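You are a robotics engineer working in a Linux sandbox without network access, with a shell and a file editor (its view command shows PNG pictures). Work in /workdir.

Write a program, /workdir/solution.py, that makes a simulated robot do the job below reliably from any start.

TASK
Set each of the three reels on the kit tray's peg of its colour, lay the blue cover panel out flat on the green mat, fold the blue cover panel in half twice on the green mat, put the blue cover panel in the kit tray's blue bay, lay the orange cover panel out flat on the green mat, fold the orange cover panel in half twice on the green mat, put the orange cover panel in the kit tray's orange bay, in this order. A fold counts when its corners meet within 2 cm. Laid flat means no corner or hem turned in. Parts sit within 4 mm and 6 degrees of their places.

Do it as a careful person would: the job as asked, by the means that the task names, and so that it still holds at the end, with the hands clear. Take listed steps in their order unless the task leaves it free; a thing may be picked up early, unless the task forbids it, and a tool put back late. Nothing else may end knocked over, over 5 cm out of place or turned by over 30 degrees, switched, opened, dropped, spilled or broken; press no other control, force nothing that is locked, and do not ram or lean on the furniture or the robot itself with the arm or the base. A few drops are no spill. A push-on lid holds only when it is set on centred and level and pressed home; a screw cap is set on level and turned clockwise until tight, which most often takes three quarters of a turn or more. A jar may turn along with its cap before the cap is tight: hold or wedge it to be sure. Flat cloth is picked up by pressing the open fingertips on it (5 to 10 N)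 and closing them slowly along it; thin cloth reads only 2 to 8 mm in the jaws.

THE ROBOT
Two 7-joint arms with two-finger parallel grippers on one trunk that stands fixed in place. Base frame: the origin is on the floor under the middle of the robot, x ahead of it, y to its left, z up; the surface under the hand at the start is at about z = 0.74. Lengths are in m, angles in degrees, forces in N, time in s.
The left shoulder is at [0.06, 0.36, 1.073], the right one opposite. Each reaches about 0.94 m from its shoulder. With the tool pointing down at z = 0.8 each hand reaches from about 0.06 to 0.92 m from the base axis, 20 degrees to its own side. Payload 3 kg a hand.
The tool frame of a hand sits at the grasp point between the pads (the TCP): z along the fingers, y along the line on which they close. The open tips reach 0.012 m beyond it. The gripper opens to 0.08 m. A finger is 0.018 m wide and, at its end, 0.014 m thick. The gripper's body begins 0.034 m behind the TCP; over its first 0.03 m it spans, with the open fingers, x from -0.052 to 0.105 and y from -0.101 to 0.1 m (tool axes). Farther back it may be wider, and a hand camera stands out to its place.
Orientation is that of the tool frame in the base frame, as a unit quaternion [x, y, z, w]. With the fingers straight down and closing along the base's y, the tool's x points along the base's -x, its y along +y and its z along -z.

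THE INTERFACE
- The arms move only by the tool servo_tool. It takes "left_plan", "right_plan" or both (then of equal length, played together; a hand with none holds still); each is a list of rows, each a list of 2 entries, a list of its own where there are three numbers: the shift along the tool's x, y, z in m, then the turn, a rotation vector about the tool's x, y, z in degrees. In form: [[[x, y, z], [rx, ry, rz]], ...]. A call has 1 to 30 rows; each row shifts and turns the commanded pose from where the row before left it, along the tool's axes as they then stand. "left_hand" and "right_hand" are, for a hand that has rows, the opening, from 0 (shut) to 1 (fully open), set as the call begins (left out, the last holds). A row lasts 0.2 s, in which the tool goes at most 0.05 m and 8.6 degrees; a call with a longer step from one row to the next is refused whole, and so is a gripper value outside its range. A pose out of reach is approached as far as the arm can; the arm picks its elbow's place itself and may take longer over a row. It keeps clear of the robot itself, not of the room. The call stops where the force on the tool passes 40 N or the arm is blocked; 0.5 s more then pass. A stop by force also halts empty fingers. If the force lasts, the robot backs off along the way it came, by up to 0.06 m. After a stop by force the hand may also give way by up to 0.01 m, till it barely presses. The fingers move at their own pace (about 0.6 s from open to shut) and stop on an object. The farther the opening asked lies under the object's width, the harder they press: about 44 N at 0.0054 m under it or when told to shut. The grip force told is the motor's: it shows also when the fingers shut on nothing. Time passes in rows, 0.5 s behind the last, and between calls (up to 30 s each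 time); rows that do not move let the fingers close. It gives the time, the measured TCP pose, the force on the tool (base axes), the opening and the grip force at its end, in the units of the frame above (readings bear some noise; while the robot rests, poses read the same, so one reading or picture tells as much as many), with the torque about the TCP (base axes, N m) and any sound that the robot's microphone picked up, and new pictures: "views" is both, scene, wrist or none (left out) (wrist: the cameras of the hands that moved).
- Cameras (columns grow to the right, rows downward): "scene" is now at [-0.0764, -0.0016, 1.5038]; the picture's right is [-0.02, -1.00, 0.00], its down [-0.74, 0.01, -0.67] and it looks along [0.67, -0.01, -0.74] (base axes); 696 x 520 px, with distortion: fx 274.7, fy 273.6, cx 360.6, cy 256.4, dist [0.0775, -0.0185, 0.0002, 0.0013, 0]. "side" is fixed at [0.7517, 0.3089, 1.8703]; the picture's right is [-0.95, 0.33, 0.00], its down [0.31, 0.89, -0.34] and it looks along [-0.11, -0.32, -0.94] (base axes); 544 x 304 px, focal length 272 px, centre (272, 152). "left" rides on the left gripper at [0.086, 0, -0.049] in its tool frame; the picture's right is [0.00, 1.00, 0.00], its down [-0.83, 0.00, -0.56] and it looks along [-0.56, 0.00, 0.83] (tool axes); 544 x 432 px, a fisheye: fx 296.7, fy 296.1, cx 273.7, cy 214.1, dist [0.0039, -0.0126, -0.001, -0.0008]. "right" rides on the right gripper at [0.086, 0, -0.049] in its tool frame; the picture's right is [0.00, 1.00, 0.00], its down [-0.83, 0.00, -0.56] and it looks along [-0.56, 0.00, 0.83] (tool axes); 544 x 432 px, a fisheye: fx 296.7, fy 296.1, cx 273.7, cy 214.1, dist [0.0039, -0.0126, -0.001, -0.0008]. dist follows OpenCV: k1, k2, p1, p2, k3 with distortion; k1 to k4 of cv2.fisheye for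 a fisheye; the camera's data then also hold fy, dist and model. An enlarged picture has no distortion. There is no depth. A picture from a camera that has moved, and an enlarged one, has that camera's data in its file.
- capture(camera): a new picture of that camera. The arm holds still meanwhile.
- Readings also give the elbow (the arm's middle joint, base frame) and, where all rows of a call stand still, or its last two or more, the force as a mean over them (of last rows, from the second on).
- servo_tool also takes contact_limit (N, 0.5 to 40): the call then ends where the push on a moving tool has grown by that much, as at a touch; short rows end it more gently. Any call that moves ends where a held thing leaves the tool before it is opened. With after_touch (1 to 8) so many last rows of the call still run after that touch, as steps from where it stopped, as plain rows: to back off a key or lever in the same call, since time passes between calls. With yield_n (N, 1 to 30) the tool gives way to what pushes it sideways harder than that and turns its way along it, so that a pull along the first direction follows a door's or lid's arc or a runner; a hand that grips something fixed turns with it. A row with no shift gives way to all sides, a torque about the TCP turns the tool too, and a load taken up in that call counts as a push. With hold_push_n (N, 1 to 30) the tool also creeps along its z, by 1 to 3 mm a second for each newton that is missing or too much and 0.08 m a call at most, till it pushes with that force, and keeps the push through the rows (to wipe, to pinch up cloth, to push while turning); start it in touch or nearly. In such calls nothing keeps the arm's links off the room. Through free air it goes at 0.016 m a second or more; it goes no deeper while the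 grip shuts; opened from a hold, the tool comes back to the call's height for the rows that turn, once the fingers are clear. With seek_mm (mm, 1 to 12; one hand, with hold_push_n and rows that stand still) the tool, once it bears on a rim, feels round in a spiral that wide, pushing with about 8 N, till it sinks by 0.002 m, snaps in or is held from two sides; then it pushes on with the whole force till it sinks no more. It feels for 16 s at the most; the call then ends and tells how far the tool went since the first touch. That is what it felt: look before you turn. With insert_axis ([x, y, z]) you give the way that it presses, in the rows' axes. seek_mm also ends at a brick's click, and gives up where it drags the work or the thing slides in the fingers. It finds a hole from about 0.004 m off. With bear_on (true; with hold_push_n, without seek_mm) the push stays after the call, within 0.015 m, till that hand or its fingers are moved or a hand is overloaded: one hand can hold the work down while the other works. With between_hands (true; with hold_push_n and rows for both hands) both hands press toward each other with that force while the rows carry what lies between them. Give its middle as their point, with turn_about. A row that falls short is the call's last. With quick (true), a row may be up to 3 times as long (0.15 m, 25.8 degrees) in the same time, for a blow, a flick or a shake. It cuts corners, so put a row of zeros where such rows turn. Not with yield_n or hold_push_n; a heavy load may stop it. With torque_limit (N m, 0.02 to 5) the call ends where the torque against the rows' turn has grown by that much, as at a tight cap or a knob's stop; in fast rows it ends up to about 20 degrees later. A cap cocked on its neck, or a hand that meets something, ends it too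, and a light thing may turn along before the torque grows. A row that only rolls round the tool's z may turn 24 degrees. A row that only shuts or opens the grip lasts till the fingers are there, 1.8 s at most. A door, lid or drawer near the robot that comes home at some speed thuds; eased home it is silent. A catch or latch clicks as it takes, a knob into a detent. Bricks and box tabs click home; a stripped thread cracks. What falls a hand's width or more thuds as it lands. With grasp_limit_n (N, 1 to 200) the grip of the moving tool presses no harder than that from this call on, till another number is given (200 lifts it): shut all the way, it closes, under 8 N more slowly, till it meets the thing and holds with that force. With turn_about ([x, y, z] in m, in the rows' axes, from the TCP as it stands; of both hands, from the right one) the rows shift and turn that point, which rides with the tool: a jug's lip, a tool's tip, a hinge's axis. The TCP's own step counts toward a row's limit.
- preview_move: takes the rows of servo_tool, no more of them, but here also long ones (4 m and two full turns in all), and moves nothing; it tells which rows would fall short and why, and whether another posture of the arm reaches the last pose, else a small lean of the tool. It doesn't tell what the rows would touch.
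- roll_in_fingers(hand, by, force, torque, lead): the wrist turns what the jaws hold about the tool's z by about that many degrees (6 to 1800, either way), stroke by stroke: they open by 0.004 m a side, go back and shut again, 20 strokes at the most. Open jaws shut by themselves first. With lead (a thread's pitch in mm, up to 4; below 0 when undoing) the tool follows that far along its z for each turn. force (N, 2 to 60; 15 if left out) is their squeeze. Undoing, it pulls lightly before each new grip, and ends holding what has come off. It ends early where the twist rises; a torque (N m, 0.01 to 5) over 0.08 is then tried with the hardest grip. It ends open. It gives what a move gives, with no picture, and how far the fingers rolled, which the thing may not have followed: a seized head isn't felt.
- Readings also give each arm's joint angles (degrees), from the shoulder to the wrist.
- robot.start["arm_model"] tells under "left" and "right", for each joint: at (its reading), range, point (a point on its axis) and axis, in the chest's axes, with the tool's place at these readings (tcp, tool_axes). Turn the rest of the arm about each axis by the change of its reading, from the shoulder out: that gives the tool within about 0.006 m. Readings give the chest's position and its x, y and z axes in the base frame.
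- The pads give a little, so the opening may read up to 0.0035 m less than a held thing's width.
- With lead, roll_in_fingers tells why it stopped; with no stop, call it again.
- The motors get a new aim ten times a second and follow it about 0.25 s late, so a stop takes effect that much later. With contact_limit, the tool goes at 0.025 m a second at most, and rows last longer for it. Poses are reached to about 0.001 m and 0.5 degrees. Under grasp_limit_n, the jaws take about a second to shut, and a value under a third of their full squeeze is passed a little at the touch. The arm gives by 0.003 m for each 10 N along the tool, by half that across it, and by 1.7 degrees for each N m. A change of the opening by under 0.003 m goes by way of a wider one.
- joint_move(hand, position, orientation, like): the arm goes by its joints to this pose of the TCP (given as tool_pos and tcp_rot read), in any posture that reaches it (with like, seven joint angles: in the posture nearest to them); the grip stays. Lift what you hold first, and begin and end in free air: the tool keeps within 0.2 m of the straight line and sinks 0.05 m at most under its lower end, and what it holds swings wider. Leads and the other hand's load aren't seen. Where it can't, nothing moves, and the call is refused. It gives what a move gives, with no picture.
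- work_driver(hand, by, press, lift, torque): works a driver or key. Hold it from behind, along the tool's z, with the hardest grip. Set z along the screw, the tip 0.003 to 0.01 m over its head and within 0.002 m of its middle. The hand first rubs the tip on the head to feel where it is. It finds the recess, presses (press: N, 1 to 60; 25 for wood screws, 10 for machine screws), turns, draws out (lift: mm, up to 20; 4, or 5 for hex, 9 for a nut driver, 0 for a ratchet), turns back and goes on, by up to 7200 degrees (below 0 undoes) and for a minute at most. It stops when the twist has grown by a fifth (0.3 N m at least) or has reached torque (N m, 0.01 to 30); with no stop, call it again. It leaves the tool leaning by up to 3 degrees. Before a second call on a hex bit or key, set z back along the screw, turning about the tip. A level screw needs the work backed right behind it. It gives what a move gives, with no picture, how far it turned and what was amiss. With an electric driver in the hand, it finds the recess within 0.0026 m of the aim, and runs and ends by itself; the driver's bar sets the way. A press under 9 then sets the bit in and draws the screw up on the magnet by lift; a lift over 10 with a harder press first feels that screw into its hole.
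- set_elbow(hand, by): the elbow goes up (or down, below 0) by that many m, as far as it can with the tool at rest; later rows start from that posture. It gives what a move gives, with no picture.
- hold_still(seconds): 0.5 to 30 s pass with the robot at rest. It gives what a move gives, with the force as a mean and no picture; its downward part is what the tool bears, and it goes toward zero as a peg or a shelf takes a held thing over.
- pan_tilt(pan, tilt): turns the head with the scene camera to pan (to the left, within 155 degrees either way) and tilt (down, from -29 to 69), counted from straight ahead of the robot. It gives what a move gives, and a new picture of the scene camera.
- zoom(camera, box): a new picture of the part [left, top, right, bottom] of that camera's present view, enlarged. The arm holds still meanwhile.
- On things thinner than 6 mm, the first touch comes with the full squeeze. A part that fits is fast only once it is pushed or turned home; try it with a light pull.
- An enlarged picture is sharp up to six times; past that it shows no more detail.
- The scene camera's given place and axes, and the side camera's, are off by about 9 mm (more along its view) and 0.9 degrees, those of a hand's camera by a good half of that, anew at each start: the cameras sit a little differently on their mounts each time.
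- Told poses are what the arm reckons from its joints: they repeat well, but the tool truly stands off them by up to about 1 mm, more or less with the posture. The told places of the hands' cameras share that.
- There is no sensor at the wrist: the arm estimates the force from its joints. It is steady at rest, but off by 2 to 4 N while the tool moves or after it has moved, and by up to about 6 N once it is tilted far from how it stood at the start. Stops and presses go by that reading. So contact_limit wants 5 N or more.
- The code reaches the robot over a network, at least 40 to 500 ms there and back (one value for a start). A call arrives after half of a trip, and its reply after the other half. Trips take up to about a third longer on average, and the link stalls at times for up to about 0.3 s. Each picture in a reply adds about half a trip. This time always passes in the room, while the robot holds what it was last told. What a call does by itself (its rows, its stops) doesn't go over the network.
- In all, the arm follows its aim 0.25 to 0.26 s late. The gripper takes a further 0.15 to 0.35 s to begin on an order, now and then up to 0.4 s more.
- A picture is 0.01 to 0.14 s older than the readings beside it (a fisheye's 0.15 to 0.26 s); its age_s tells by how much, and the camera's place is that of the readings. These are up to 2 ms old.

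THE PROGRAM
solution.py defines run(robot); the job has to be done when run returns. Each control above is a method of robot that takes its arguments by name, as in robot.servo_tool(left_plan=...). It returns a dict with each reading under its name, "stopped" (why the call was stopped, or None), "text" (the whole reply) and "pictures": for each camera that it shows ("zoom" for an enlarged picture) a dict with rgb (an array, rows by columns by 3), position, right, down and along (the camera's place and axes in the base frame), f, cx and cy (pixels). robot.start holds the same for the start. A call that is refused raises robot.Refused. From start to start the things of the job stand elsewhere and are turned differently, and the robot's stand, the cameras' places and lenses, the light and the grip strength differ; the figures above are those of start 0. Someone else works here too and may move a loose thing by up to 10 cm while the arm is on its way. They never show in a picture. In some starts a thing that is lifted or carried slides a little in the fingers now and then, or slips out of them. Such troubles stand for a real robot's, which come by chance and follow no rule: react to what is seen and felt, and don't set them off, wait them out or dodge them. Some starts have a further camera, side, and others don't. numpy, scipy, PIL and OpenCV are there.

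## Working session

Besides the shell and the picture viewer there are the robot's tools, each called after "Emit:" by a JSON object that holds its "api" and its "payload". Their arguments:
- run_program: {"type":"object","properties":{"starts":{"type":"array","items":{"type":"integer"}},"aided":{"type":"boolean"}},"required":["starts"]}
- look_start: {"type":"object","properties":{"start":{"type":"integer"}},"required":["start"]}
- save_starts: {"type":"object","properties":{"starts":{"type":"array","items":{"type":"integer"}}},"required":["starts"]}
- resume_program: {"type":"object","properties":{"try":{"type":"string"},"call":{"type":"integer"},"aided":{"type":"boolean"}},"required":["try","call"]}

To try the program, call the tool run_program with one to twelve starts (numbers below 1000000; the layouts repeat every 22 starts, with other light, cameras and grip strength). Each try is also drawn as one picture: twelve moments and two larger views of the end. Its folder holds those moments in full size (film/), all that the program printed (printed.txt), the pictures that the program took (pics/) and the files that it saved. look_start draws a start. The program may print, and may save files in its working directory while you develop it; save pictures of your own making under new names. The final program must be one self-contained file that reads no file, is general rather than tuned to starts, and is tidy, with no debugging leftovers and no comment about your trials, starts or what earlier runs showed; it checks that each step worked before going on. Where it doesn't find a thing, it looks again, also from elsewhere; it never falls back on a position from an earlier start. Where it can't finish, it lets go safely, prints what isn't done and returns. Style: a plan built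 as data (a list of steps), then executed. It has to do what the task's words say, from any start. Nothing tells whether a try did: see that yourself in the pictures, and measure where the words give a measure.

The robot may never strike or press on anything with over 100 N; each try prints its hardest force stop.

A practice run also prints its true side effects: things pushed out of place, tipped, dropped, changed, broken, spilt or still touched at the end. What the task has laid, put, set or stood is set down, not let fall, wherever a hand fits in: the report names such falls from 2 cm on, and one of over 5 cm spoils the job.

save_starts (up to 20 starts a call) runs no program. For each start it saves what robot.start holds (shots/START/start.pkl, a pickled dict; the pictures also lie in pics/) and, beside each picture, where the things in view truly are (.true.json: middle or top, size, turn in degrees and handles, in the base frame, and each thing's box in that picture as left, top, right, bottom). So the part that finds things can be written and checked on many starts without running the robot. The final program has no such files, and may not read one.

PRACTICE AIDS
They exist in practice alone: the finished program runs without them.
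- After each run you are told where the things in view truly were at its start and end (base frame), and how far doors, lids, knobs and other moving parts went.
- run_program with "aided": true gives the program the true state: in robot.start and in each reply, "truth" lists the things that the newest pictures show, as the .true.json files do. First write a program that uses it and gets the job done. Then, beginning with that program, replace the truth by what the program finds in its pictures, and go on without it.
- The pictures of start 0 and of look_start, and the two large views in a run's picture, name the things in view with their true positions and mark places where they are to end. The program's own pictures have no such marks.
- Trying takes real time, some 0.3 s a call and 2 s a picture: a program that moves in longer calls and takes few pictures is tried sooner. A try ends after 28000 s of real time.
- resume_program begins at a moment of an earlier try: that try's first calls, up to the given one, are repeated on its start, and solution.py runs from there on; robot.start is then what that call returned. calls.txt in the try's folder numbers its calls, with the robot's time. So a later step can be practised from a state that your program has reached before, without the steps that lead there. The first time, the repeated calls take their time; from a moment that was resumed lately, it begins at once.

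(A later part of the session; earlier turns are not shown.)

```bash
cd /workdir && cat src/a_base.py src/b_eyes.py
```

```text
"""Kit job: three reels onto their pegs, two cover panels folded twice and put into their bays."""
import itertools
import math

import cv2
import numpy as np
from scipy.optimize import least_squares
from scipy.spatial.transform import Rotation

# Sizes of the furniture, the parts and the robot (m).
TABLE_Z, MAT_Z = 0.740, 0.742
MAT_HALF = np.array([0.160, 0.195])
MAT_LINES = np.linspace(-0.148, 0.148, 7), np.linspace(-0.183, 0.183, 8)
TABLE_FROM_MAT = np.array([[-0.19, -0.60], [0.51, 0.58]])
PANEL = np.array([0.28, 0.34])
LAYER = 0.0009
TRAY_HALF = np.array([0.118, 0.206])
BAY_Z, STRIP_Z, PEG_Z = 0.744, 0.766, 0.810
BAY_AT = {'blue': -0.1155, 'orange': 0.1155}
BAY_MARK_HALF = np.array([0.088, 0.0665])
PEG_AT = {'blue': -0.0785, 'black': 0.0, 'orange': 0.0785}
REELS = {'orange': (0.018, 0.050), 'blue': (0.018, 0.050), 'black': (0.025, 0.034)}  # radius, height
HANDS = ('left', 'right')
SIDE = {'left': 1, 'right': -1}
SHOULDER = {hand: np.array([0.06, 0.36 * SIDE[hand]]) for hand in HANDS}
REACH = 0.77  # from the shoulder, with the tool upright near the table
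TIP = 0.0124  # height of the TCP when the fingertips touch a surface
GIVE = 0.0003  # how far the arm gives along the tool for each newton
CAMERA = np.array([0.086, 0, -0.049])
HAND_BOXES = np.array([[[-0.010, -0.060, -0.3], [0.010, 0.060, 0.012]], [[-0.052, -0.101, -0.3], [0.105, 0.101, -0.034]]])
DOWN = Rotation.from_quat([0, 1, 0, 0])
REST = [[0, 0, 0], [0, 0, 0]]
SQUARE = np.array([[-1, -1], [1, -1], [1, 1], [-1, 1]])  # near right, far right, far left, near left
INSET, AIM, ALONG, DEPTH, SLANT, BIAS = 0.028, (0.002, 0.003), 0.085, 0.046, 30, np.array([0.002, 0.006])


class Trouble(Exception):
    """A step did not go as it should."""


def length(v):
    return float(np.linalg.norm(v))


def unit(v):
    return np.asarray(v, float) / length(v)


def heading(v):
    return math.degrees(math.atan2(v[1], v[0]))


def towards(degrees):
    return np.array([math.cos(math.radians(degrees)), math.sin(math.radians(degrees))])


def turned(points, degrees):
    return np.asarray(points, float) @ np.array([towards(degrees), towards(degrees + 90)])


def wrap(degrees, middle=0.0, period=360.0):
    return (degrees - middle + period / 2) % period - period / 2 + middle


def ring(radius, count=12):
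    return radius * np.array([towards(360 * i / count) for i in range(count)])


def at_height(xy, z):
    xy = np.asarray(xy, float)
    return np.concatenate([xy, np.broadcast_to(z, xy.shape[:-1])[..., None]], -1)


def pose(xy, z, yaw=0.0, pitch=0.0, roll=0.0):
    """Tool pointing down. At yaw 0 the camera is on the robot's side and the jaws close along y;
    a positive pitch swings the fingers to the camera's side."""
    return np.array([xy[0], xy[1], z, yaw, pitch, roll], float)


def raised(q, dz, shift=(0, 0)):
    return q + [*shift, dz, 0, 0, 0]


def attitude(q):
    return Rotation.from_euler('z', q[3], degrees=True) * DOWN * Rotation.from_euler('YX', q[4:], degrees=True)


def reach(hand, xy):
    return length(np.asarray(xy)[:2] - SHOULDER[hand])


def easy_yaw(hand, xy):
    """The yaw in the middle of the wrist's range, which spans 164 degrees to either side."""
    return heading(np.asarray(xy)[:2] - SHOULDER[hand]) - 45 * SIDE[hand]


def twist(hand, q):
    return abs(wrap(q[3] - easy_yaw(hand, q)))


def clearance(q, points):
    """How far the open hand stays from these points on its way down to a pose."""
    local = attitude(q).inv().apply(points - q[:3])
    return min(np.maximum(low - local, local - high).max(1).min() for low, high in HAND_BOXES)


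class Arms:
    """Moves the two hands through poses given in the base frame."""

    def __init__(self, robot):
        self.robot = robot
        self.state = dict(robot.start)
        self.middle = 0.0

    def call(self, control, **arguments):
        try:
            reply = getattr(self.robot, control)(**arguments)
        except self.robot.Refused as refusal:
            raise Trouble(f'{control} was refused: {refusal}') from refusal
        self.state.update(reply)
        return reply

    def at(self, hand):
        place, turn = self.state[hand + '_tool_pos'], Rotation.from_quat(self.state[hand + '_tcp_rot'])
        yaw = wrap(heading(turn.as_matrix()[:2, 1]) - 90, easy_yaw(hand, place))
        tilt = (attitude(pose(place, 0, yaw)).inv() * turn).as_euler('YXZ', degrees=True)
        return np.array([*place, yaw, *tilt[:2]])

    def width(self, hand):
        return self.state[hand + '_gripper_width']

    def push(self, hand):
        return self.state[hand + '_ft_force'][2]

    def play(self, ways, rest=0, jaws=None, **options):
        """One row from each pose of a hand's way to the next. Tells why it stopped, if it did."""
        rows = {}
        for hand, way in ways.items():
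            rows[hand] = []
            for a, b in zip(way[:-1], way[1:]):
                back = attitude(a).inv()
                rows[hand].append([back.apply(b[:3] - a[:3]).tolist(),
                                   (back * attitude(b)).as_rotvec(degrees=True).tolist()])
            rows[hand] += [REST] * rest
            if jaws is not None:
                options[hand + '_hand'] = float(np.clip(jaws / 0.08, 0, 1))
        for first in range(0, max(map(len, rows.values())), 30):
            reply = self.call('servo_tool', **{hand + '_plan': r[first:first + 30] for hand, r in rows.items()}, **options)
            if reply['stopped']:
                return reply['stopped']
        return None

    def glide(self, goals, step=0.045, turn=8.0, **options):
        """Goes through each hand's list of poses in straight lines, the hands in step."""
        ways = {hand: [self.at(hand)] for hand in goals}
        for leg in zip(*goals.values()):
            leg = [pose(q, q[2], wrap(q[3], easy_yaw(hand, q)), *q[4:]) for hand, q in zip(goals, leg)]
            shifts = [goal - way[-1] for goal, way in zip(leg, ways.values())]
            count = max(max(length(d[:3]) / step, length(d[3:]) / turn) for d in shifts)
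            for goal, way in zip(leg, ways.values()):
                way.extend(np.linspace(way[-1], goal, max(1, math.ceil(count - 1e-6)) + 1)[1:])
        return self.play(ways, **options)

    def move(self, goals, **options):
        """A glide that has to arrive."""
        stopped = self.glide(goals, **options)
        if stopped:
            raise Trouble('a move was ' + stopped)
        for hand, way in goals.items():
            if length(self.at(hand)[:3] - way[-1][:3]) > 0.012:
                raise Trouble(f'the {hand} hand fell short of {np.round(way[-1], 3)}')

    def go(self, hand, *way, **options):
        self.move({hand: way}, **options)

    def feel(self, hand, goal):
        """Down to a pose, slowly. Tells whether something firm stopped the hand before it."""
        for _ in range(4):
            before = self.at(hand)[2]
            if not self.glide({hand: [goal]}, contact_limit=6) or self.at(hand)[2] < goal[2] + 0.002:
                return False
            if self.push(hand) > 5 or before - self.at(hand)[2] < 0.002:
                break
        return True

    def wait(self, hands, rows=1, **options):
        return self.play({hand: [] for hand in hands}, rest=rows, **options)

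    def lift(self, hands, z, **options):
        """Straight up to that height, unless the hand is higher already."""
        goals = {hand: [raised(self.at(hand), z - self.at(hand)[2])] for hand in hands if self.at(hand)[2] < z - 0.005}
        if goals:
            self.glide(goals, **options)

    def travel(self, goals, **options):
        """Empty hands, briskly, above everything on the table."""
        self.lift(goals, 0.86)
        self.move({hand: [q, q] for hand, q in goals.items()}, step=0.08, turn=16.0, quick=True, **options)

    def park(self, hands=HANDS):
        """Clear of the table and of the head camera's view of it."""
        goals = {hand: pose((0.53, self.middle + 0.32 * SIDE[hand]), 1.17, -70 * SIDE[hand]) for hand in hands}
        goals = {hand: q for hand, q in goals.items() if length(self.at(hand)[:3] - q[:3]) > 0.05}
        if goals:
            self.travel(goals, jaws=0.08)

    def alone(self, hand, q, **options):
        """One hand travels to its work once the other is out of the way."""
        self.park([other for other in HANDS if other != hand])
        self.travel({hand: q}, **options)


class View:
    """A picture and the geometry of its camera, whose mounting error (shift, turn) is taken out."""

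    def __init__(self, picture, error):
        self.picture = picture
        self.told = np.array([picture['right'], picture['down'], picture['along']], float)
        self.place = picture['position'] + error[:3] @ self.told
        self.axes = Rotation.from_rotvec(error[3:]).as_matrix() @ self.told

    def pixels(self, points):
        """Column and row of each point; far outside the picture for those that the lens cannot see."""
        p = self.picture
        x, y, z = np.moveaxis((points - self.place) @ self.axes.T, -1, 0)
        aside = np.hypot(x, y) + 1e-12
        angle = np.arctan2(aside, z)
        k = p.get('dist', np.zeros(5))
        if p.get('model') == 'fisheye':
            gain = angle * np.polyval([*k[3::-1], 1], angle ** 2)
        else:
            slope = np.tan(np.minimum(angle, 1.1))
            gain = slope * np.polyval([k[1], k[0], 1], slope ** 2)
        spots = np.stack([p['cx'] + p['f'] * gain * x / aside, p['cy'] + p.get('fy', p['f']) * gain * y / aside], -1)
        return np.where(angle[..., None] < 1.05, spots, -1e4)

    def colours(self, points):
        spots = self.pixels(points).astype(np.float32)
        return cv2.remap(self.picture['rgb'], spots[..., 0], spots[..., 1], cv2.INTER_LINEAR).astype(np.float32)

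    def onto(self, points, z):
        """Where the lines of sight through these points meet the level z."""
        rays = np.asarray(points) - self.place
        return self.place[:2] + rays[..., :2] * (z - self.place[2]) / rays[..., 2:]


class Chart:
    """A level rectangle of the room as a view shows it, straightened: columns along x, rows along y."""

    def __init__(self, view, low, high, z, grain):
        self.low, self.grain = np.asarray(low, float), grain
        xs, ys = (np.arange(a, b, grain) for a, b in zip(low, high))
        self.xy = np.stack(np.meshgrid(xs, ys), -1)
        self.rgb = view.colours(at_height(self.xy, z))
        self.bright = self.rgb.mean(-1)

    def disc(self, across):
        return cv2.getStructuringElement(cv2.MORPH_ELLIPSE, (2 * round(across / self.grain / 2) + 1,) * 2)

    def mask(self, colour):
        return tinted(self.rgb, colour).astype(np.uint8)

    def opened(self, mask, across):
        """Without whatever is narrower than that."""
        return cv2.morphologyEx(mask, cv2.MORPH_OPEN, self.disc(across))

    def closed(self, mask, across):
        return cv2.morphologyEx(mask, cv2.MORPH_CLOSE, self.disc(across))

    def outlines(self, mask):
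        """The rims of the mask's patches, the largest first."""
        rims = cv2.findContours(mask, cv2.RETR_EXTERNAL, cv2.CHAIN_APPROX_NONE)[0]
        return [self.low + self.grain * rim[:, 0] for rim in sorted(rims, key=cv2.contourArea, reverse=True)]


def tinted(rgb, colour):
    """Which pixels have that colour, in any light."""
    total = rgb.sum(-1)
    if colour == 'black':
        return (total > 0) & (rgb.max(-1) < 75) & (np.ptp(rgb, axis=-1) < 18)
    channel, least = {'orange': (0, 0.22), 'green': (1, 0.065), 'blue': (2, 0.13)}[colour]
    return 1.5 * rgb[..., channel] - 0.5 * total > least * (total + 30)


def find_mat(view, low, high):
    """The mat's middle, from its near, far and right edges; a panel may hide the left one."""
    chart = Chart(view, low, high, MAT_Z, 0.002)
    green = chart.xy[chart.opened(chart.closed(chart.mask('green'), 0.004), 0.008) > 0]
    if len(green) < 2000:
        raise Trouble('the green mat is not to be seen')
    green = green[np.all(np.abs(green - np.median(green, 0)) < 2 * MAT_HALF, 1)]
    return np.array([(green[:, 0].min() + green[:, 0].max()) / 2, green[:, 1].min() + MAT_HALF[1]])


def grid_marks(view, near):
    """Points on the mat's printed lines: where each seems to be, across which axis its line lies, and how far out."""
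    middle = find_mat(view, near - MAT_HALF - 0.06, near + MAT_HALF + 0.06)
    chart = Chart(view, middle - MAT_HALF - 0.01, middle + MAT_HALF + 0.01, MAT_Z, 0.001)
    bare = cv2.erode(chart.closed(chart.mask('green'), 0.005), chart.disc(0.010)) > 0
    marks = []
    for axis in (0, 1):
        blur = lambda wide: cv2.GaussianBlur(chart.bright, (0, 0), sigmaX=(wide, 4)[axis], sigmaY=(4, wide)[axis])
        ridge = (blur(1.0) + 5) / (blur(2.5) + 5) - 1
        before, after = np.roll(ridge, 1, 1 - axis), np.roll(ridge, -1, 1 - axis)
        crest = bare & (ridge > 0.003 + 4 * np.median(np.abs(ridge[bare]))) & (ridge > before) & (ridge >= after)
        crest &= np.indices(ridge.shape)[axis] % 8 == 0
        xy = chart.xy[crest]
        xy[:, axis] += chart.grain * (after - before)[crest] / (2 * (2 * ridge - before - after)[crest])
        lines = middle[axis] + MAT_LINES[axis]
        nearest = np.abs(xy[:, axis, None] - lines).argmin(1)
        marks += [(*p, axis, MAT_LINES[axis][i]) for p, i in zip(xy, nearest) if abs(p[axis] - lines[i]) < 0.014]
    return np.reshape(marks, (-1, 4))


def calibrate(sightings, mat):
    """The mat's middle and each camera's mounting error, from (camera, picture, grid marks) of several views."""
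    cameras = sorted({camera for camera, _, _ in sightings})
    spread = np.tile([0.006] * 3 + [0.012] * 3, len(cameras))

    def misfit(guess):
        errors = dict(zip(cameras, guess[2:].reshape(-1, 6)))
        parts = [guess[2:] / spread * 0.5]
        for camera, picture, marks in sightings:
            view = View(picture, errors[camera])
            rays = (at_height(marks[:, :2], MAT_Z) - picture['position']) @ view.told.T @ view.axes
            off = view.onto(view.place + rays, MAT_Z) - guess[:2]
            parts.append((np.where(marks[:, 2], off[:, 1], off[:, 0]) - marks[:, 3]) / 0.001)
        return np.concatenate(parts)

    guess = np.concatenate([mat, np.zeros_like(spread)])
    for loss in ('soft_l1', 'cauchy'):
        fit = least_squares(misfit, guess, loss=loss, f_scale=0.7, x_scale=0.01)
        guess = fit.x
    if min(len(marks) for _, _, marks in sightings) < 40 or np.median(np.abs(fit.fun)) > 0.8:
        raise Trouble("the cameras do not agree on the mat's grid")
    return guess[:2], dict(zip(cameras, guess[2:].reshape(-1, 6)))


class Eyes:
    """Takes pictures with the head camera and the hand cameras."""

    def __init__(self, arms):
        self.arms = arms
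        self.errors = {camera: np.zeros(6) for camera in ('scene', *HANDS)}
        self.wide = arms.state['pictures']['scene']

    def camera(self, name):
        return View(self.arms.call('capture', camera=name)['pictures'][name], self.errors[name])

    def head(self, low, high):
        """An enlarged picture of that rectangle of the table."""
        spots = View(self.wide, self.errors['scene']).pixels(at_height(np.where(SQUARE > 0, high, low), MAT_Z))
        last = np.array(self.wide['rgb'].shape[1::-1]) - 1
        box = np.clip([spots.min(0) - 4, spots.max(0) + 4], 0, last)
        return View(self.arms.call('zoom', camera='scene', box=box.astype(int).ravel().tolist())['pictures']['zoom'],
                    self.errors['scene'])

    def above(self, hand, xy, height, yaw, pitch=25.0):
        """A picture from straight above a place."""
        q = pose(xy, MAT_Z + height, yaw, pitch)
        q[:3] -= attitude(q).apply(CAMERA)
        self.arms.alone(hand, q, jaws=0.08)
        return self.camera(hand)

    def calibrate(self, rise):
        """Finds the mat and, on its printed grid, how each camera really sits. Gives the mat's middle."""
        self.arms.park()
        mat = find_mat(self.camera('scene'), (0.2, -0.6), (1.0, 0.6))
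        views = [('scene', self.head(mat - 0.22, mat + 0.22))]
        for hand, yaw, back in (('left', -90, 0.04), ('right', 180, 0.05), ('right', 0, 0.05)):
            self.arms.alone(hand, pose(mat - back * towards(yaw), 0.95 + rise, yaw), jaws=0.08)
            views.append((hand, self.camera(hand)))
        sightings = [(camera, view.picture, grid_marks(View(view.picture, np.zeros(6)), mat)) for camera, view in views]
        mat, self.errors = calibrate(sightings, mat)
        return mat
```

```bash
cd /workdir && cat src/c_find.py src/d_bench.py src/e_reels.py
```

```text
class Tray:
    """The tray's pose. Its x runs along the pegs, its y from the blue bay to the orange one."""

    def __init__(self, middle, yaw):
        self.middle, self.yaw = np.asarray(middle, float), yaw

    def place(self, points):
        return self.middle + turned(points, self.yaw)

    def local(self, xy):
        return turned(np.asarray(xy) - self.middle, -self.yaw)

    def peg(self, colour):
        return self.place((PEG_AT[colour], 0))

    def corners(self):
        return self.place(TRAY_HALF * SQUARE)

    def walls(self):
        corners = self.corners()
        return np.concatenate([np.linspace(a, b, 20, endpoint=False) for a, b in zip(corners, np.roll(corners, 1, 0))])

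    def apart(self, other):
        return np.linalg.norm(self.corners() - other.corners(), axis=1).max()

    def gap(self, xy):
        """How far outside the tray's walls a point is."""
        return (np.abs(self.local(xy)) - TRAY_HALF).max(-1)


def bay_marks(view, low, high, rise, grain):
    """The thin blue and orange lines that a view shows, as masks of a chart of the bays' floor."""
    chart = Chart(view, low, high, BAY_Z + rise, grain)
    masks = {colour: chart.mask(colour) for colour in BAY_AT}
    return chart, {colour: mask & ~cv2.dilate(chart.opened(mask, 0.016), chart.disc(0.008)) for colour, mask in masks.items()}


def search_tray(view, low, high):
    """A rough pose: where the two coloured frames on the bays' floor match best."""
    chart, masks = bay_marks(view, low, high, 0, 0.002)
    masks = {colour: cv2.resize(mask.astype(np.float32), None, fx=1 / 3, fy=1 / 3, interpolation=cv2.INTER_AREA)
             for colour, mask in masks.items()}
    best = (-1, None)
    for yaw in range(0, 360, 3):
        match = 0
        for colour, mask in masks.items():
            frame = np.zeros((81, 81), np.float32)
            corners = turned(BAY_MARK_HALF * SQUARE + (0, BAY_AT[colour]), yaw) / 0.006 + 40
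            cv2.polylines(frame, [np.int32(np.round(corners))], True, 1)
            match = match + np.sqrt(np.abs(cv2.filter2D(mask, -1, cv2.blur(frame, (2, 2)), borderType=cv2.BORDER_CONSTANT)))
        _, most, _, spot = cv2.minMaxLoc(match)
        if most > best[0]:
            best = most, Tray(chart.low + 0.006 * np.array(spot), yaw)
    return best[1]


def fit_tray(view, near, rise):
    """The exact pose close to a rough one, or None if the frames are not there."""
    chart, masks = bay_marks(view, near.middle - 0.24, near.middle + 0.24, rise, 0.001)
    xy = np.concatenate([chart.xy[mask > 0][::5] for mask in masks.values()])
    bays = np.concatenate([np.tile((0, BAY_AT[colour]), (len(chart.xy[mask > 0][::5]), 1)) for colour, mask in masks.items()])
    beyond = lambda guess: np.abs(Tray(guess[:2], guess[2]).local(xy) - bays) - BAY_MARK_HALF
    guess = np.array([*near.middle, near.yaw])
    for band in (0.02, 0.008, 0.005):
        close = np.abs(beyond(guess).max(1)) < band
        sides = beyond(guess)[close].argmax(1)
        if min(np.sum(sides == 0), np.sum(sides == 1)) < 120:
            return None
        guess = least_squares(lambda g: beyond(g)[close].max(1), guess, loss='soft_l1', f_scale=0.003, x_scale=[1, 1, 400]).x
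    off = np.abs(beyond(guess).max(1))
    return Tray(guess[:2], guess[2]) if np.sum(off < 0.005) > 0.85 * np.sum(off < 0.015) else None


def reel_shows(view, colour, xy, foot):
    """Whether an upright reel's white top and, unless seen from right above, its coloured side are at that place."""
    radius, height = REELS[colour]
    top = view.colours(at_height(xy + ring(0.66 * radius, 24)[None], foot + height))
    white = top.min(-1)
    if white.min() < 0.55 * np.percentile(top.max(-1), 75) or white.min() < 45:
        return False
    sight = view.place - (*xy, foot + height)
    if np.hypot(*sight[:2]) < 0.55 * sight[2]:
        return True
    facing = xy + np.array([0.92 * radius * towards(heading(sight) + a) for a in (-25, 0, 25)])
    side = view.colours(np.stack([at_height(facing, foot + share * height) for share in (0.3, 0.45, 0.6)]))
    return tinted(side, colour).mean() > 0.65


def find_reel(view, colour, low, high, foot):
    """The middle of an upright reel, by the dark bore in its white top, or None."""
    chart = Chart(view, np.asarray(low) - 0.02, np.asarray(high) + 0.02, foot + REELS[colour][1], 0.001)
    white = cv2.GaussianBlur(chart.rgb.min(-1), (0, 0), 1.5)
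    around = np.min([np.roll(white, np.int32(np.round(step)), (0, 1)) for step in ring(11)], 0)
    depth = ((around - white) / (around + 20))[20:-20, 20:-20]
    peaks = np.argwhere((depth > 0.2) & (depth == cv2.dilate(depth, chart.disc(0.02))))
    for row, column in sorted(peaks + 20, key=lambda p: -depth[p[0] - 20, p[1] - 20]):
        patch = np.s_[row - 9:row + 10, column - 9:column + 10]
        dark = np.clip(0.7 * around[row, column] + 0.3 * white[row, column] - white[patch], 0, None) * chart.disc(0.018)
        xy = np.average(chart.xy[patch].reshape(-1, 2), 0, np.minimum(dark, 0.5 * dark.max()).ravel())
        if reel_shows(view, colour, xy, foot):
            return xy
    return None


class Sheet:
    """The outline of a panel, flat or folded, taken as a four-cornered thing turned about as hinted."""

    def __init__(self, rim, hint=0.0):
        self.rim = rim
        self.area = cv2.contourArea(np.float32(rim))
        yaw = wrap(cv2.minAreaRect(np.float32(rim))[2], hint, 90)
        self.corners = rim[np.argmax(turned(rim, -yaw) @ SQUARE.T, 0)]
        self.middle = self.corners.mean(0)
        self.yaw = heading(self.corners[[1, 2]].sum(0) - self.corners[[0, 3]].sum(0))
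        self.size = np.ptp(self.local(rim), axis=0)

    def local(self, xy):
        return turned(np.asarray(xy) - self.middle, -self.yaw)

    def inside(self, xy):
        """How far within the outline a point is."""
        return cv2.pointPolygonTest(np.float32(self.rim), tuple(map(float, xy)), True)

    def edge(self, start, direction):
        """Where a line from a point within leaves the outline."""
        local = turned(self.rim - start, -direction)
        return start + local[np.abs(local[:, 1]) < 0.004, 0].max() * towards(direction)

    def is_flat(self):
        """Spread to its full size, with all four corners out."""
        diagonals = np.linalg.norm(self.corners[:2] - self.corners[2:], axis=1)
        return (self.area > 0.965 * PANEL.prod() and diagonals.sum() > 2 * length(PANEL) - 0.014
                and self.size.prod() < 1.2 * PANEL.prod())


def find_sheet(view, colour, low, high, hint=0.0, z=MAT_Z + LAYER):
    """The largest patch of that colour, or None if it is too small to be a panel."""
    chart = Chart(view, low, high, z, 0.001)
    mask = chart.closed(chart.mask(colour), 0.004)
    rims = chart.outlines(mask & cv2.dilate(chart.opened(mask, 0.014), chart.disc(0.010)))
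    return Sheet(rims[0], hint) if rims and cv2.contourArea(np.float32(rims[0])) > 0.008 else None


class Bench:
    """The robot at the table, and what it knows of the things there."""

    def __init__(self, robot):
        self.arms = Arms(robot)
        self.eyes = Eyes(self.arms)
        self.mat = self.table = self.tray = self.tray_home = None
        self.reels = {}  # colour: where it stands on the table
        self.mounted = set()
        self.picked = {}  # hand: the pose in which it took what it holds
        self.looks = 0

    def find_mat(self):
        if self.looks:
            self.eyes.wide = self.arms.call('pan_tilt', pan=8 * (-1) ** self.looks, tilt=48)['pictures']['scene']
        self.looks += 1
        self.mat = self.eyes.calibrate(rise=0.03 * (self.looks - 1))
        self.table = self.mat + TABLE_FROM_MAT
        self.arms.middle = self.mat[1]

    def on_mat(self, xy):
        """How far within the mat's edge a point is."""
        return (MAT_HALF - np.abs(np.asarray(xy)[..., :2] - self.mat)).min(-1)

    def floor(self, xy):
        return MAT_Z if self.on_mat(xy) > 0 else TABLE_Z

    def rise(self, tray):
        """By how much the mat lifts the tray."""
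        return (MAT_Z - TABLE_Z) * min(1.0, 3 * np.mean(self.on_mat(tray.walls()) > 0))

    def overview(self):
        """Looks over the whole table and finds the tray."""
        self.arms.park()
        view = self.eyes.head(*self.table)
        if not (self.track_tray(view, 0.3) if self.tray else None):
            self.tray = search_tray(view, *self.table)
            if not self.track_tray(view, 0.3):
                raise Trouble('the tray is not to be seen')
        return view

    def track_tray(self, view, within=0.04):
        """Renews the tray's pose: by its two thread reels once they are on, as panels will hide the frames."""
        rise, tray = self.rise(self.tray), None
        if {'blue', 'orange'} <= self.mounted:
            blue, orange = (find_reel(view, colour, self.tray.peg(colour) - within, self.tray.peg(colour) + within, STRIP_Z + rise)
                            for colour in ('blue', 'orange'))
            if blue is not None and orange is not None and abs(length(orange - blue) - 2 * PEG_AT['orange']) < 0.008:
                tray = Tray((blue + orange) / 2, heading(orange - blue))
        tray = tray or fit_tray(view, self.tray, rise)
        self.tray = tray or self.tray
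        return tray is not None

    def obstacles(self, without=None, tray=None):
        """The highest points of what stands on the table, and the room's wall at its right end."""
        tray = tray or self.tray
        points = [at_height(tray.walls(), STRIP_Z + 0.002),
                  at_height(np.linspace(self.table[0], (self.table[1, 0], self.table[0, 1]), 24) - (0, 0.015), 0.9)]
        for colour, (radius, height) in REELS.items():
            points.append(at_height(tray.peg(colour) + ring(radius if colour in self.mounted else 0.004), PEG_Z + 0.008))
            if colour in self.reels and colour != without:
                points.append(at_height(self.reels[colour] + ring(radius), MAT_Z + height))
        return np.concatenate(points)

    def let_go(self, hands, jaws=0.08, z=0.86):
        self.arms.wait(hands, 1, jaws=jaws)
        self.picked = {hand: q for hand, q in self.picked.items() if hand not in hands}
        self.arms.lift(hands, z)

    def recover(self):
        """After trouble: sets down what is still held where it was taken, and clears the hands."""
        held = {hand: q for hand, q in self.picked.items() if self.arms.width(hand) > 0.0008}
        if held:
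            heights = {hand: max(self.arms.at(hand)[2] - q[2], 0.006) for hand, q in held.items()}
            self.arms.glide({hand: [raised(q, heights[hand]), raised(q, 0.012)] for hand, q in held.items()}, step=0.025)
            self.arms.glide({hand: [raised(q, 0.001)] for hand, q in held.items()}, contact_limit=6)
        for hand in HANDS:
            if hand in self.picked or self.arms.at(hand)[2] < 0.85:
                self.let_go([hand], jaws=self.arms.width(hand) + 0.02)


def spot_reels(bench):
    """Looks the table over for the reels that are not on their pegs yet."""
    view = bench.overview()
    bench.reels = {}
    for colour in REELS.keys() - bench.mounted:
        xy = find_reel(view, colour, *bench.table, TABLE_Z + 0.001)
        if xy is not None:
            bench.reels[colour] = xy


def grip_depth(colour):
    return 0.16 * REELS[colour][1]


def take_reel(bench, hand, colour, grip):
    """Hovers, finds the reel anew with the hand's camera and shuts the jaws round its top."""
    arms, (radius, height) = bench.arms, REELS[colour]
    back = -attitude(grip).apply((0, 0, 1))[:2]
    arms.alone(hand, raised(grip, 0.105, 0.08 * back), jaws=0.08)
    xy = find_reel(bench.eyes.camera(hand), colour, grip[:2] - 0.025, grip[:2] + 0.025, bench.floor(grip))
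    if xy is None:
        raise Trouble(f'the {colour} reel is no longer where it was')
    grip = pose(xy, *grip[2:])
    arms.go(hand, raised(grip, 0.032, 0.02 * back))
    if arms.feel(hand, grip):
        raise Trouble(f'the hand met something on its way to the {colour} reel')
    arms.wait([hand], 3, jaws=0, grasp_limit_n=200)
    if abs(arms.width(hand) - 2 * radius) > 0.005:
        raise Trouble(f'the jaws missed the {colour} reel')
    bench.picked[hand] = arms.at(hand)
    return arms.at(hand)


def free_spot(bench, colour, fits):
    """A place for a reel, clear of everything else, near where it is now and within the right hand's easy reach."""
    view = bench.eyes.head(*bench.table)
    chart = Chart(view, *bench.table, MAT_Z, 0.01)
    cloth = cv2.dilate(chart.opened(chart.mask('blue') | chart.mask('orange'), 0.08), chart.disc(0.10))
    things = bench.obstacles(without=colour)[:, :2]
    spots = chart.xy[6:-6, 6:-6][cloth[6:-6, 6:-6] == 0]
    for xy in sorted(spots, key=lambda xy: length(xy - bench.reels[colour]) + 10 * max(0, reach('right', xy) - REACH + 0.02)):
        if (0.4 < reach('right', xy) < reach('right', bench.reels[colour]) - 0.02 and abs(bench.on_mat(xy)) > 0.032
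                and bench.tray.gap(xy) > 0 and np.linalg.norm(things - xy, axis=1).min() > 0.07 and fits(xy)):
            return xy
    raise Trouble('there is no free place on the table')


def fetch_reel(bench, colour):
    """Brings a far reel nearer, with the fingers stretched out toward it."""
    arms, xy, height = bench.arms, bench.reels[colour], REELS[colour][1]
    hand = 'right' if reach('right', xy) < max(0.86, reach('left', xy)) else 'left'
    out = heading(xy - SHOULDER[hand])
    pitch = float(np.interp(reach(hand, xy), [REACH, 0.83, 0.87], [10, 25, 38]))
    things = bench.obstacles(without=colour)
    grip = max((pose(xy, bench.floor(xy) + height - 0.011, out + 180 + aside, pitch) for aside in (0, -12, 12, -24, 24)),
               key=lambda q: min(clearance(q, things), 0.012) - (twist(hand, q) > 150))
    spot = free_spot(bench, colour, lambda to: reach(hand, to) < max(REACH, reach(hand, xy) - 0.01)
                     and clearance(pose(to, *grip[2:]), things) > 0.008)
    grip = take_reel(bench, hand, colour, grip)
    down = pose(spot, grip[2] + bench.floor(spot) - bench.floor(grip), *grip[3:])
    direct = all(np.linalg.norm(things[:, :2] - q[:2], axis=1).min() > 0.06 and clearance(raised(q, 0.012), things) > 0.01
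                 for q in np.linspace(grip, down, 12))
    over = 0.015 if direct else 0.09
    arms.go(hand, raised(grip, over, -0.015 * towards(out)), raised(down, over), raised(down, 0.012), step=0.03)
    arms.feel(hand, raised(down, -0.001))
    bench.let_go([hand])
    bench.reels[colour] = spot


def mount_reel(bench, colour):
    """Takes an upright reel from above and lowers it over its peg."""
    arms, xy, height = bench.arms, bench.reels[colour], REELS[colour][1]
    below = height - grip_depth(colour)
    yaw = wrap(bench.tray.yaw, easy_yaw('right', bench.tray.middle), 180)
    things = bench.obstacles(without=colour)
    grip = max((pose(xy, bench.floor(xy) + below, easy_yaw('right', xy) + turn) for turn in range(-135, 136, 15)),
               key=lambda q: min(clearance(q, things), 0.02) - 1e-5 * abs(q[3] - yaw))
    grip = take_reel(bench, 'right', colour, grip)
    above = lambda gap: pose(bench.tray.peg(colour), PEG_Z + below + gap, yaw)
    arms.go('right', pose(grip, PEG_Z + below + 0.035, grip[3]), above(0.06), step=0.035)
    if not bench.track_tray(bench.eyes.camera('right')):
        raise Trouble('the tray is no longer where it was')
    arms.go('right', above(0.018))
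    seated = above(STRIP_Z - PEG_Z - 0.004)
    for spiral in (6, 10, None):
        arms.feel('right', pose(arms.at('right'), *seated[2:]))
        if arms.at('right')[2] < seated[2] + 0.024:
            break
        if not spiral:
            arms.go('right', above(0.04))
            raise Trouble(f'the {colour} reel does not go over its peg')
        arms.wait(['right'], 3, hold_push_n=8, seek_mm=spiral)
    bench.let_go(['right'], z=0.90)
    view = bench.eyes.camera('right')
    bench.track_tray(view)
    if not reel_shows(view, colour, bench.tray.peg(colour), STRIP_Z + bench.rise(bench.tray)):
        raise Trouble(f'the {colour} reel does not sit on its peg')
    bench.mounted.add(colour)
    del bench.reels[colour]


def set_reel(bench):
    """Sets the nearest of the loose reels on its peg."""
    spot_reels(bench)
    if not bench.reels:
        raise Trouble('no reel is to be seen on the table')
    colour = min(bench.reels, key=lambda c: reach('right', bench.reels[c]))
    while reach('right', bench.reels[colour]) > REACH:
        fetch_reel(bench, colour)
    mount_reel(bench, colour)
```

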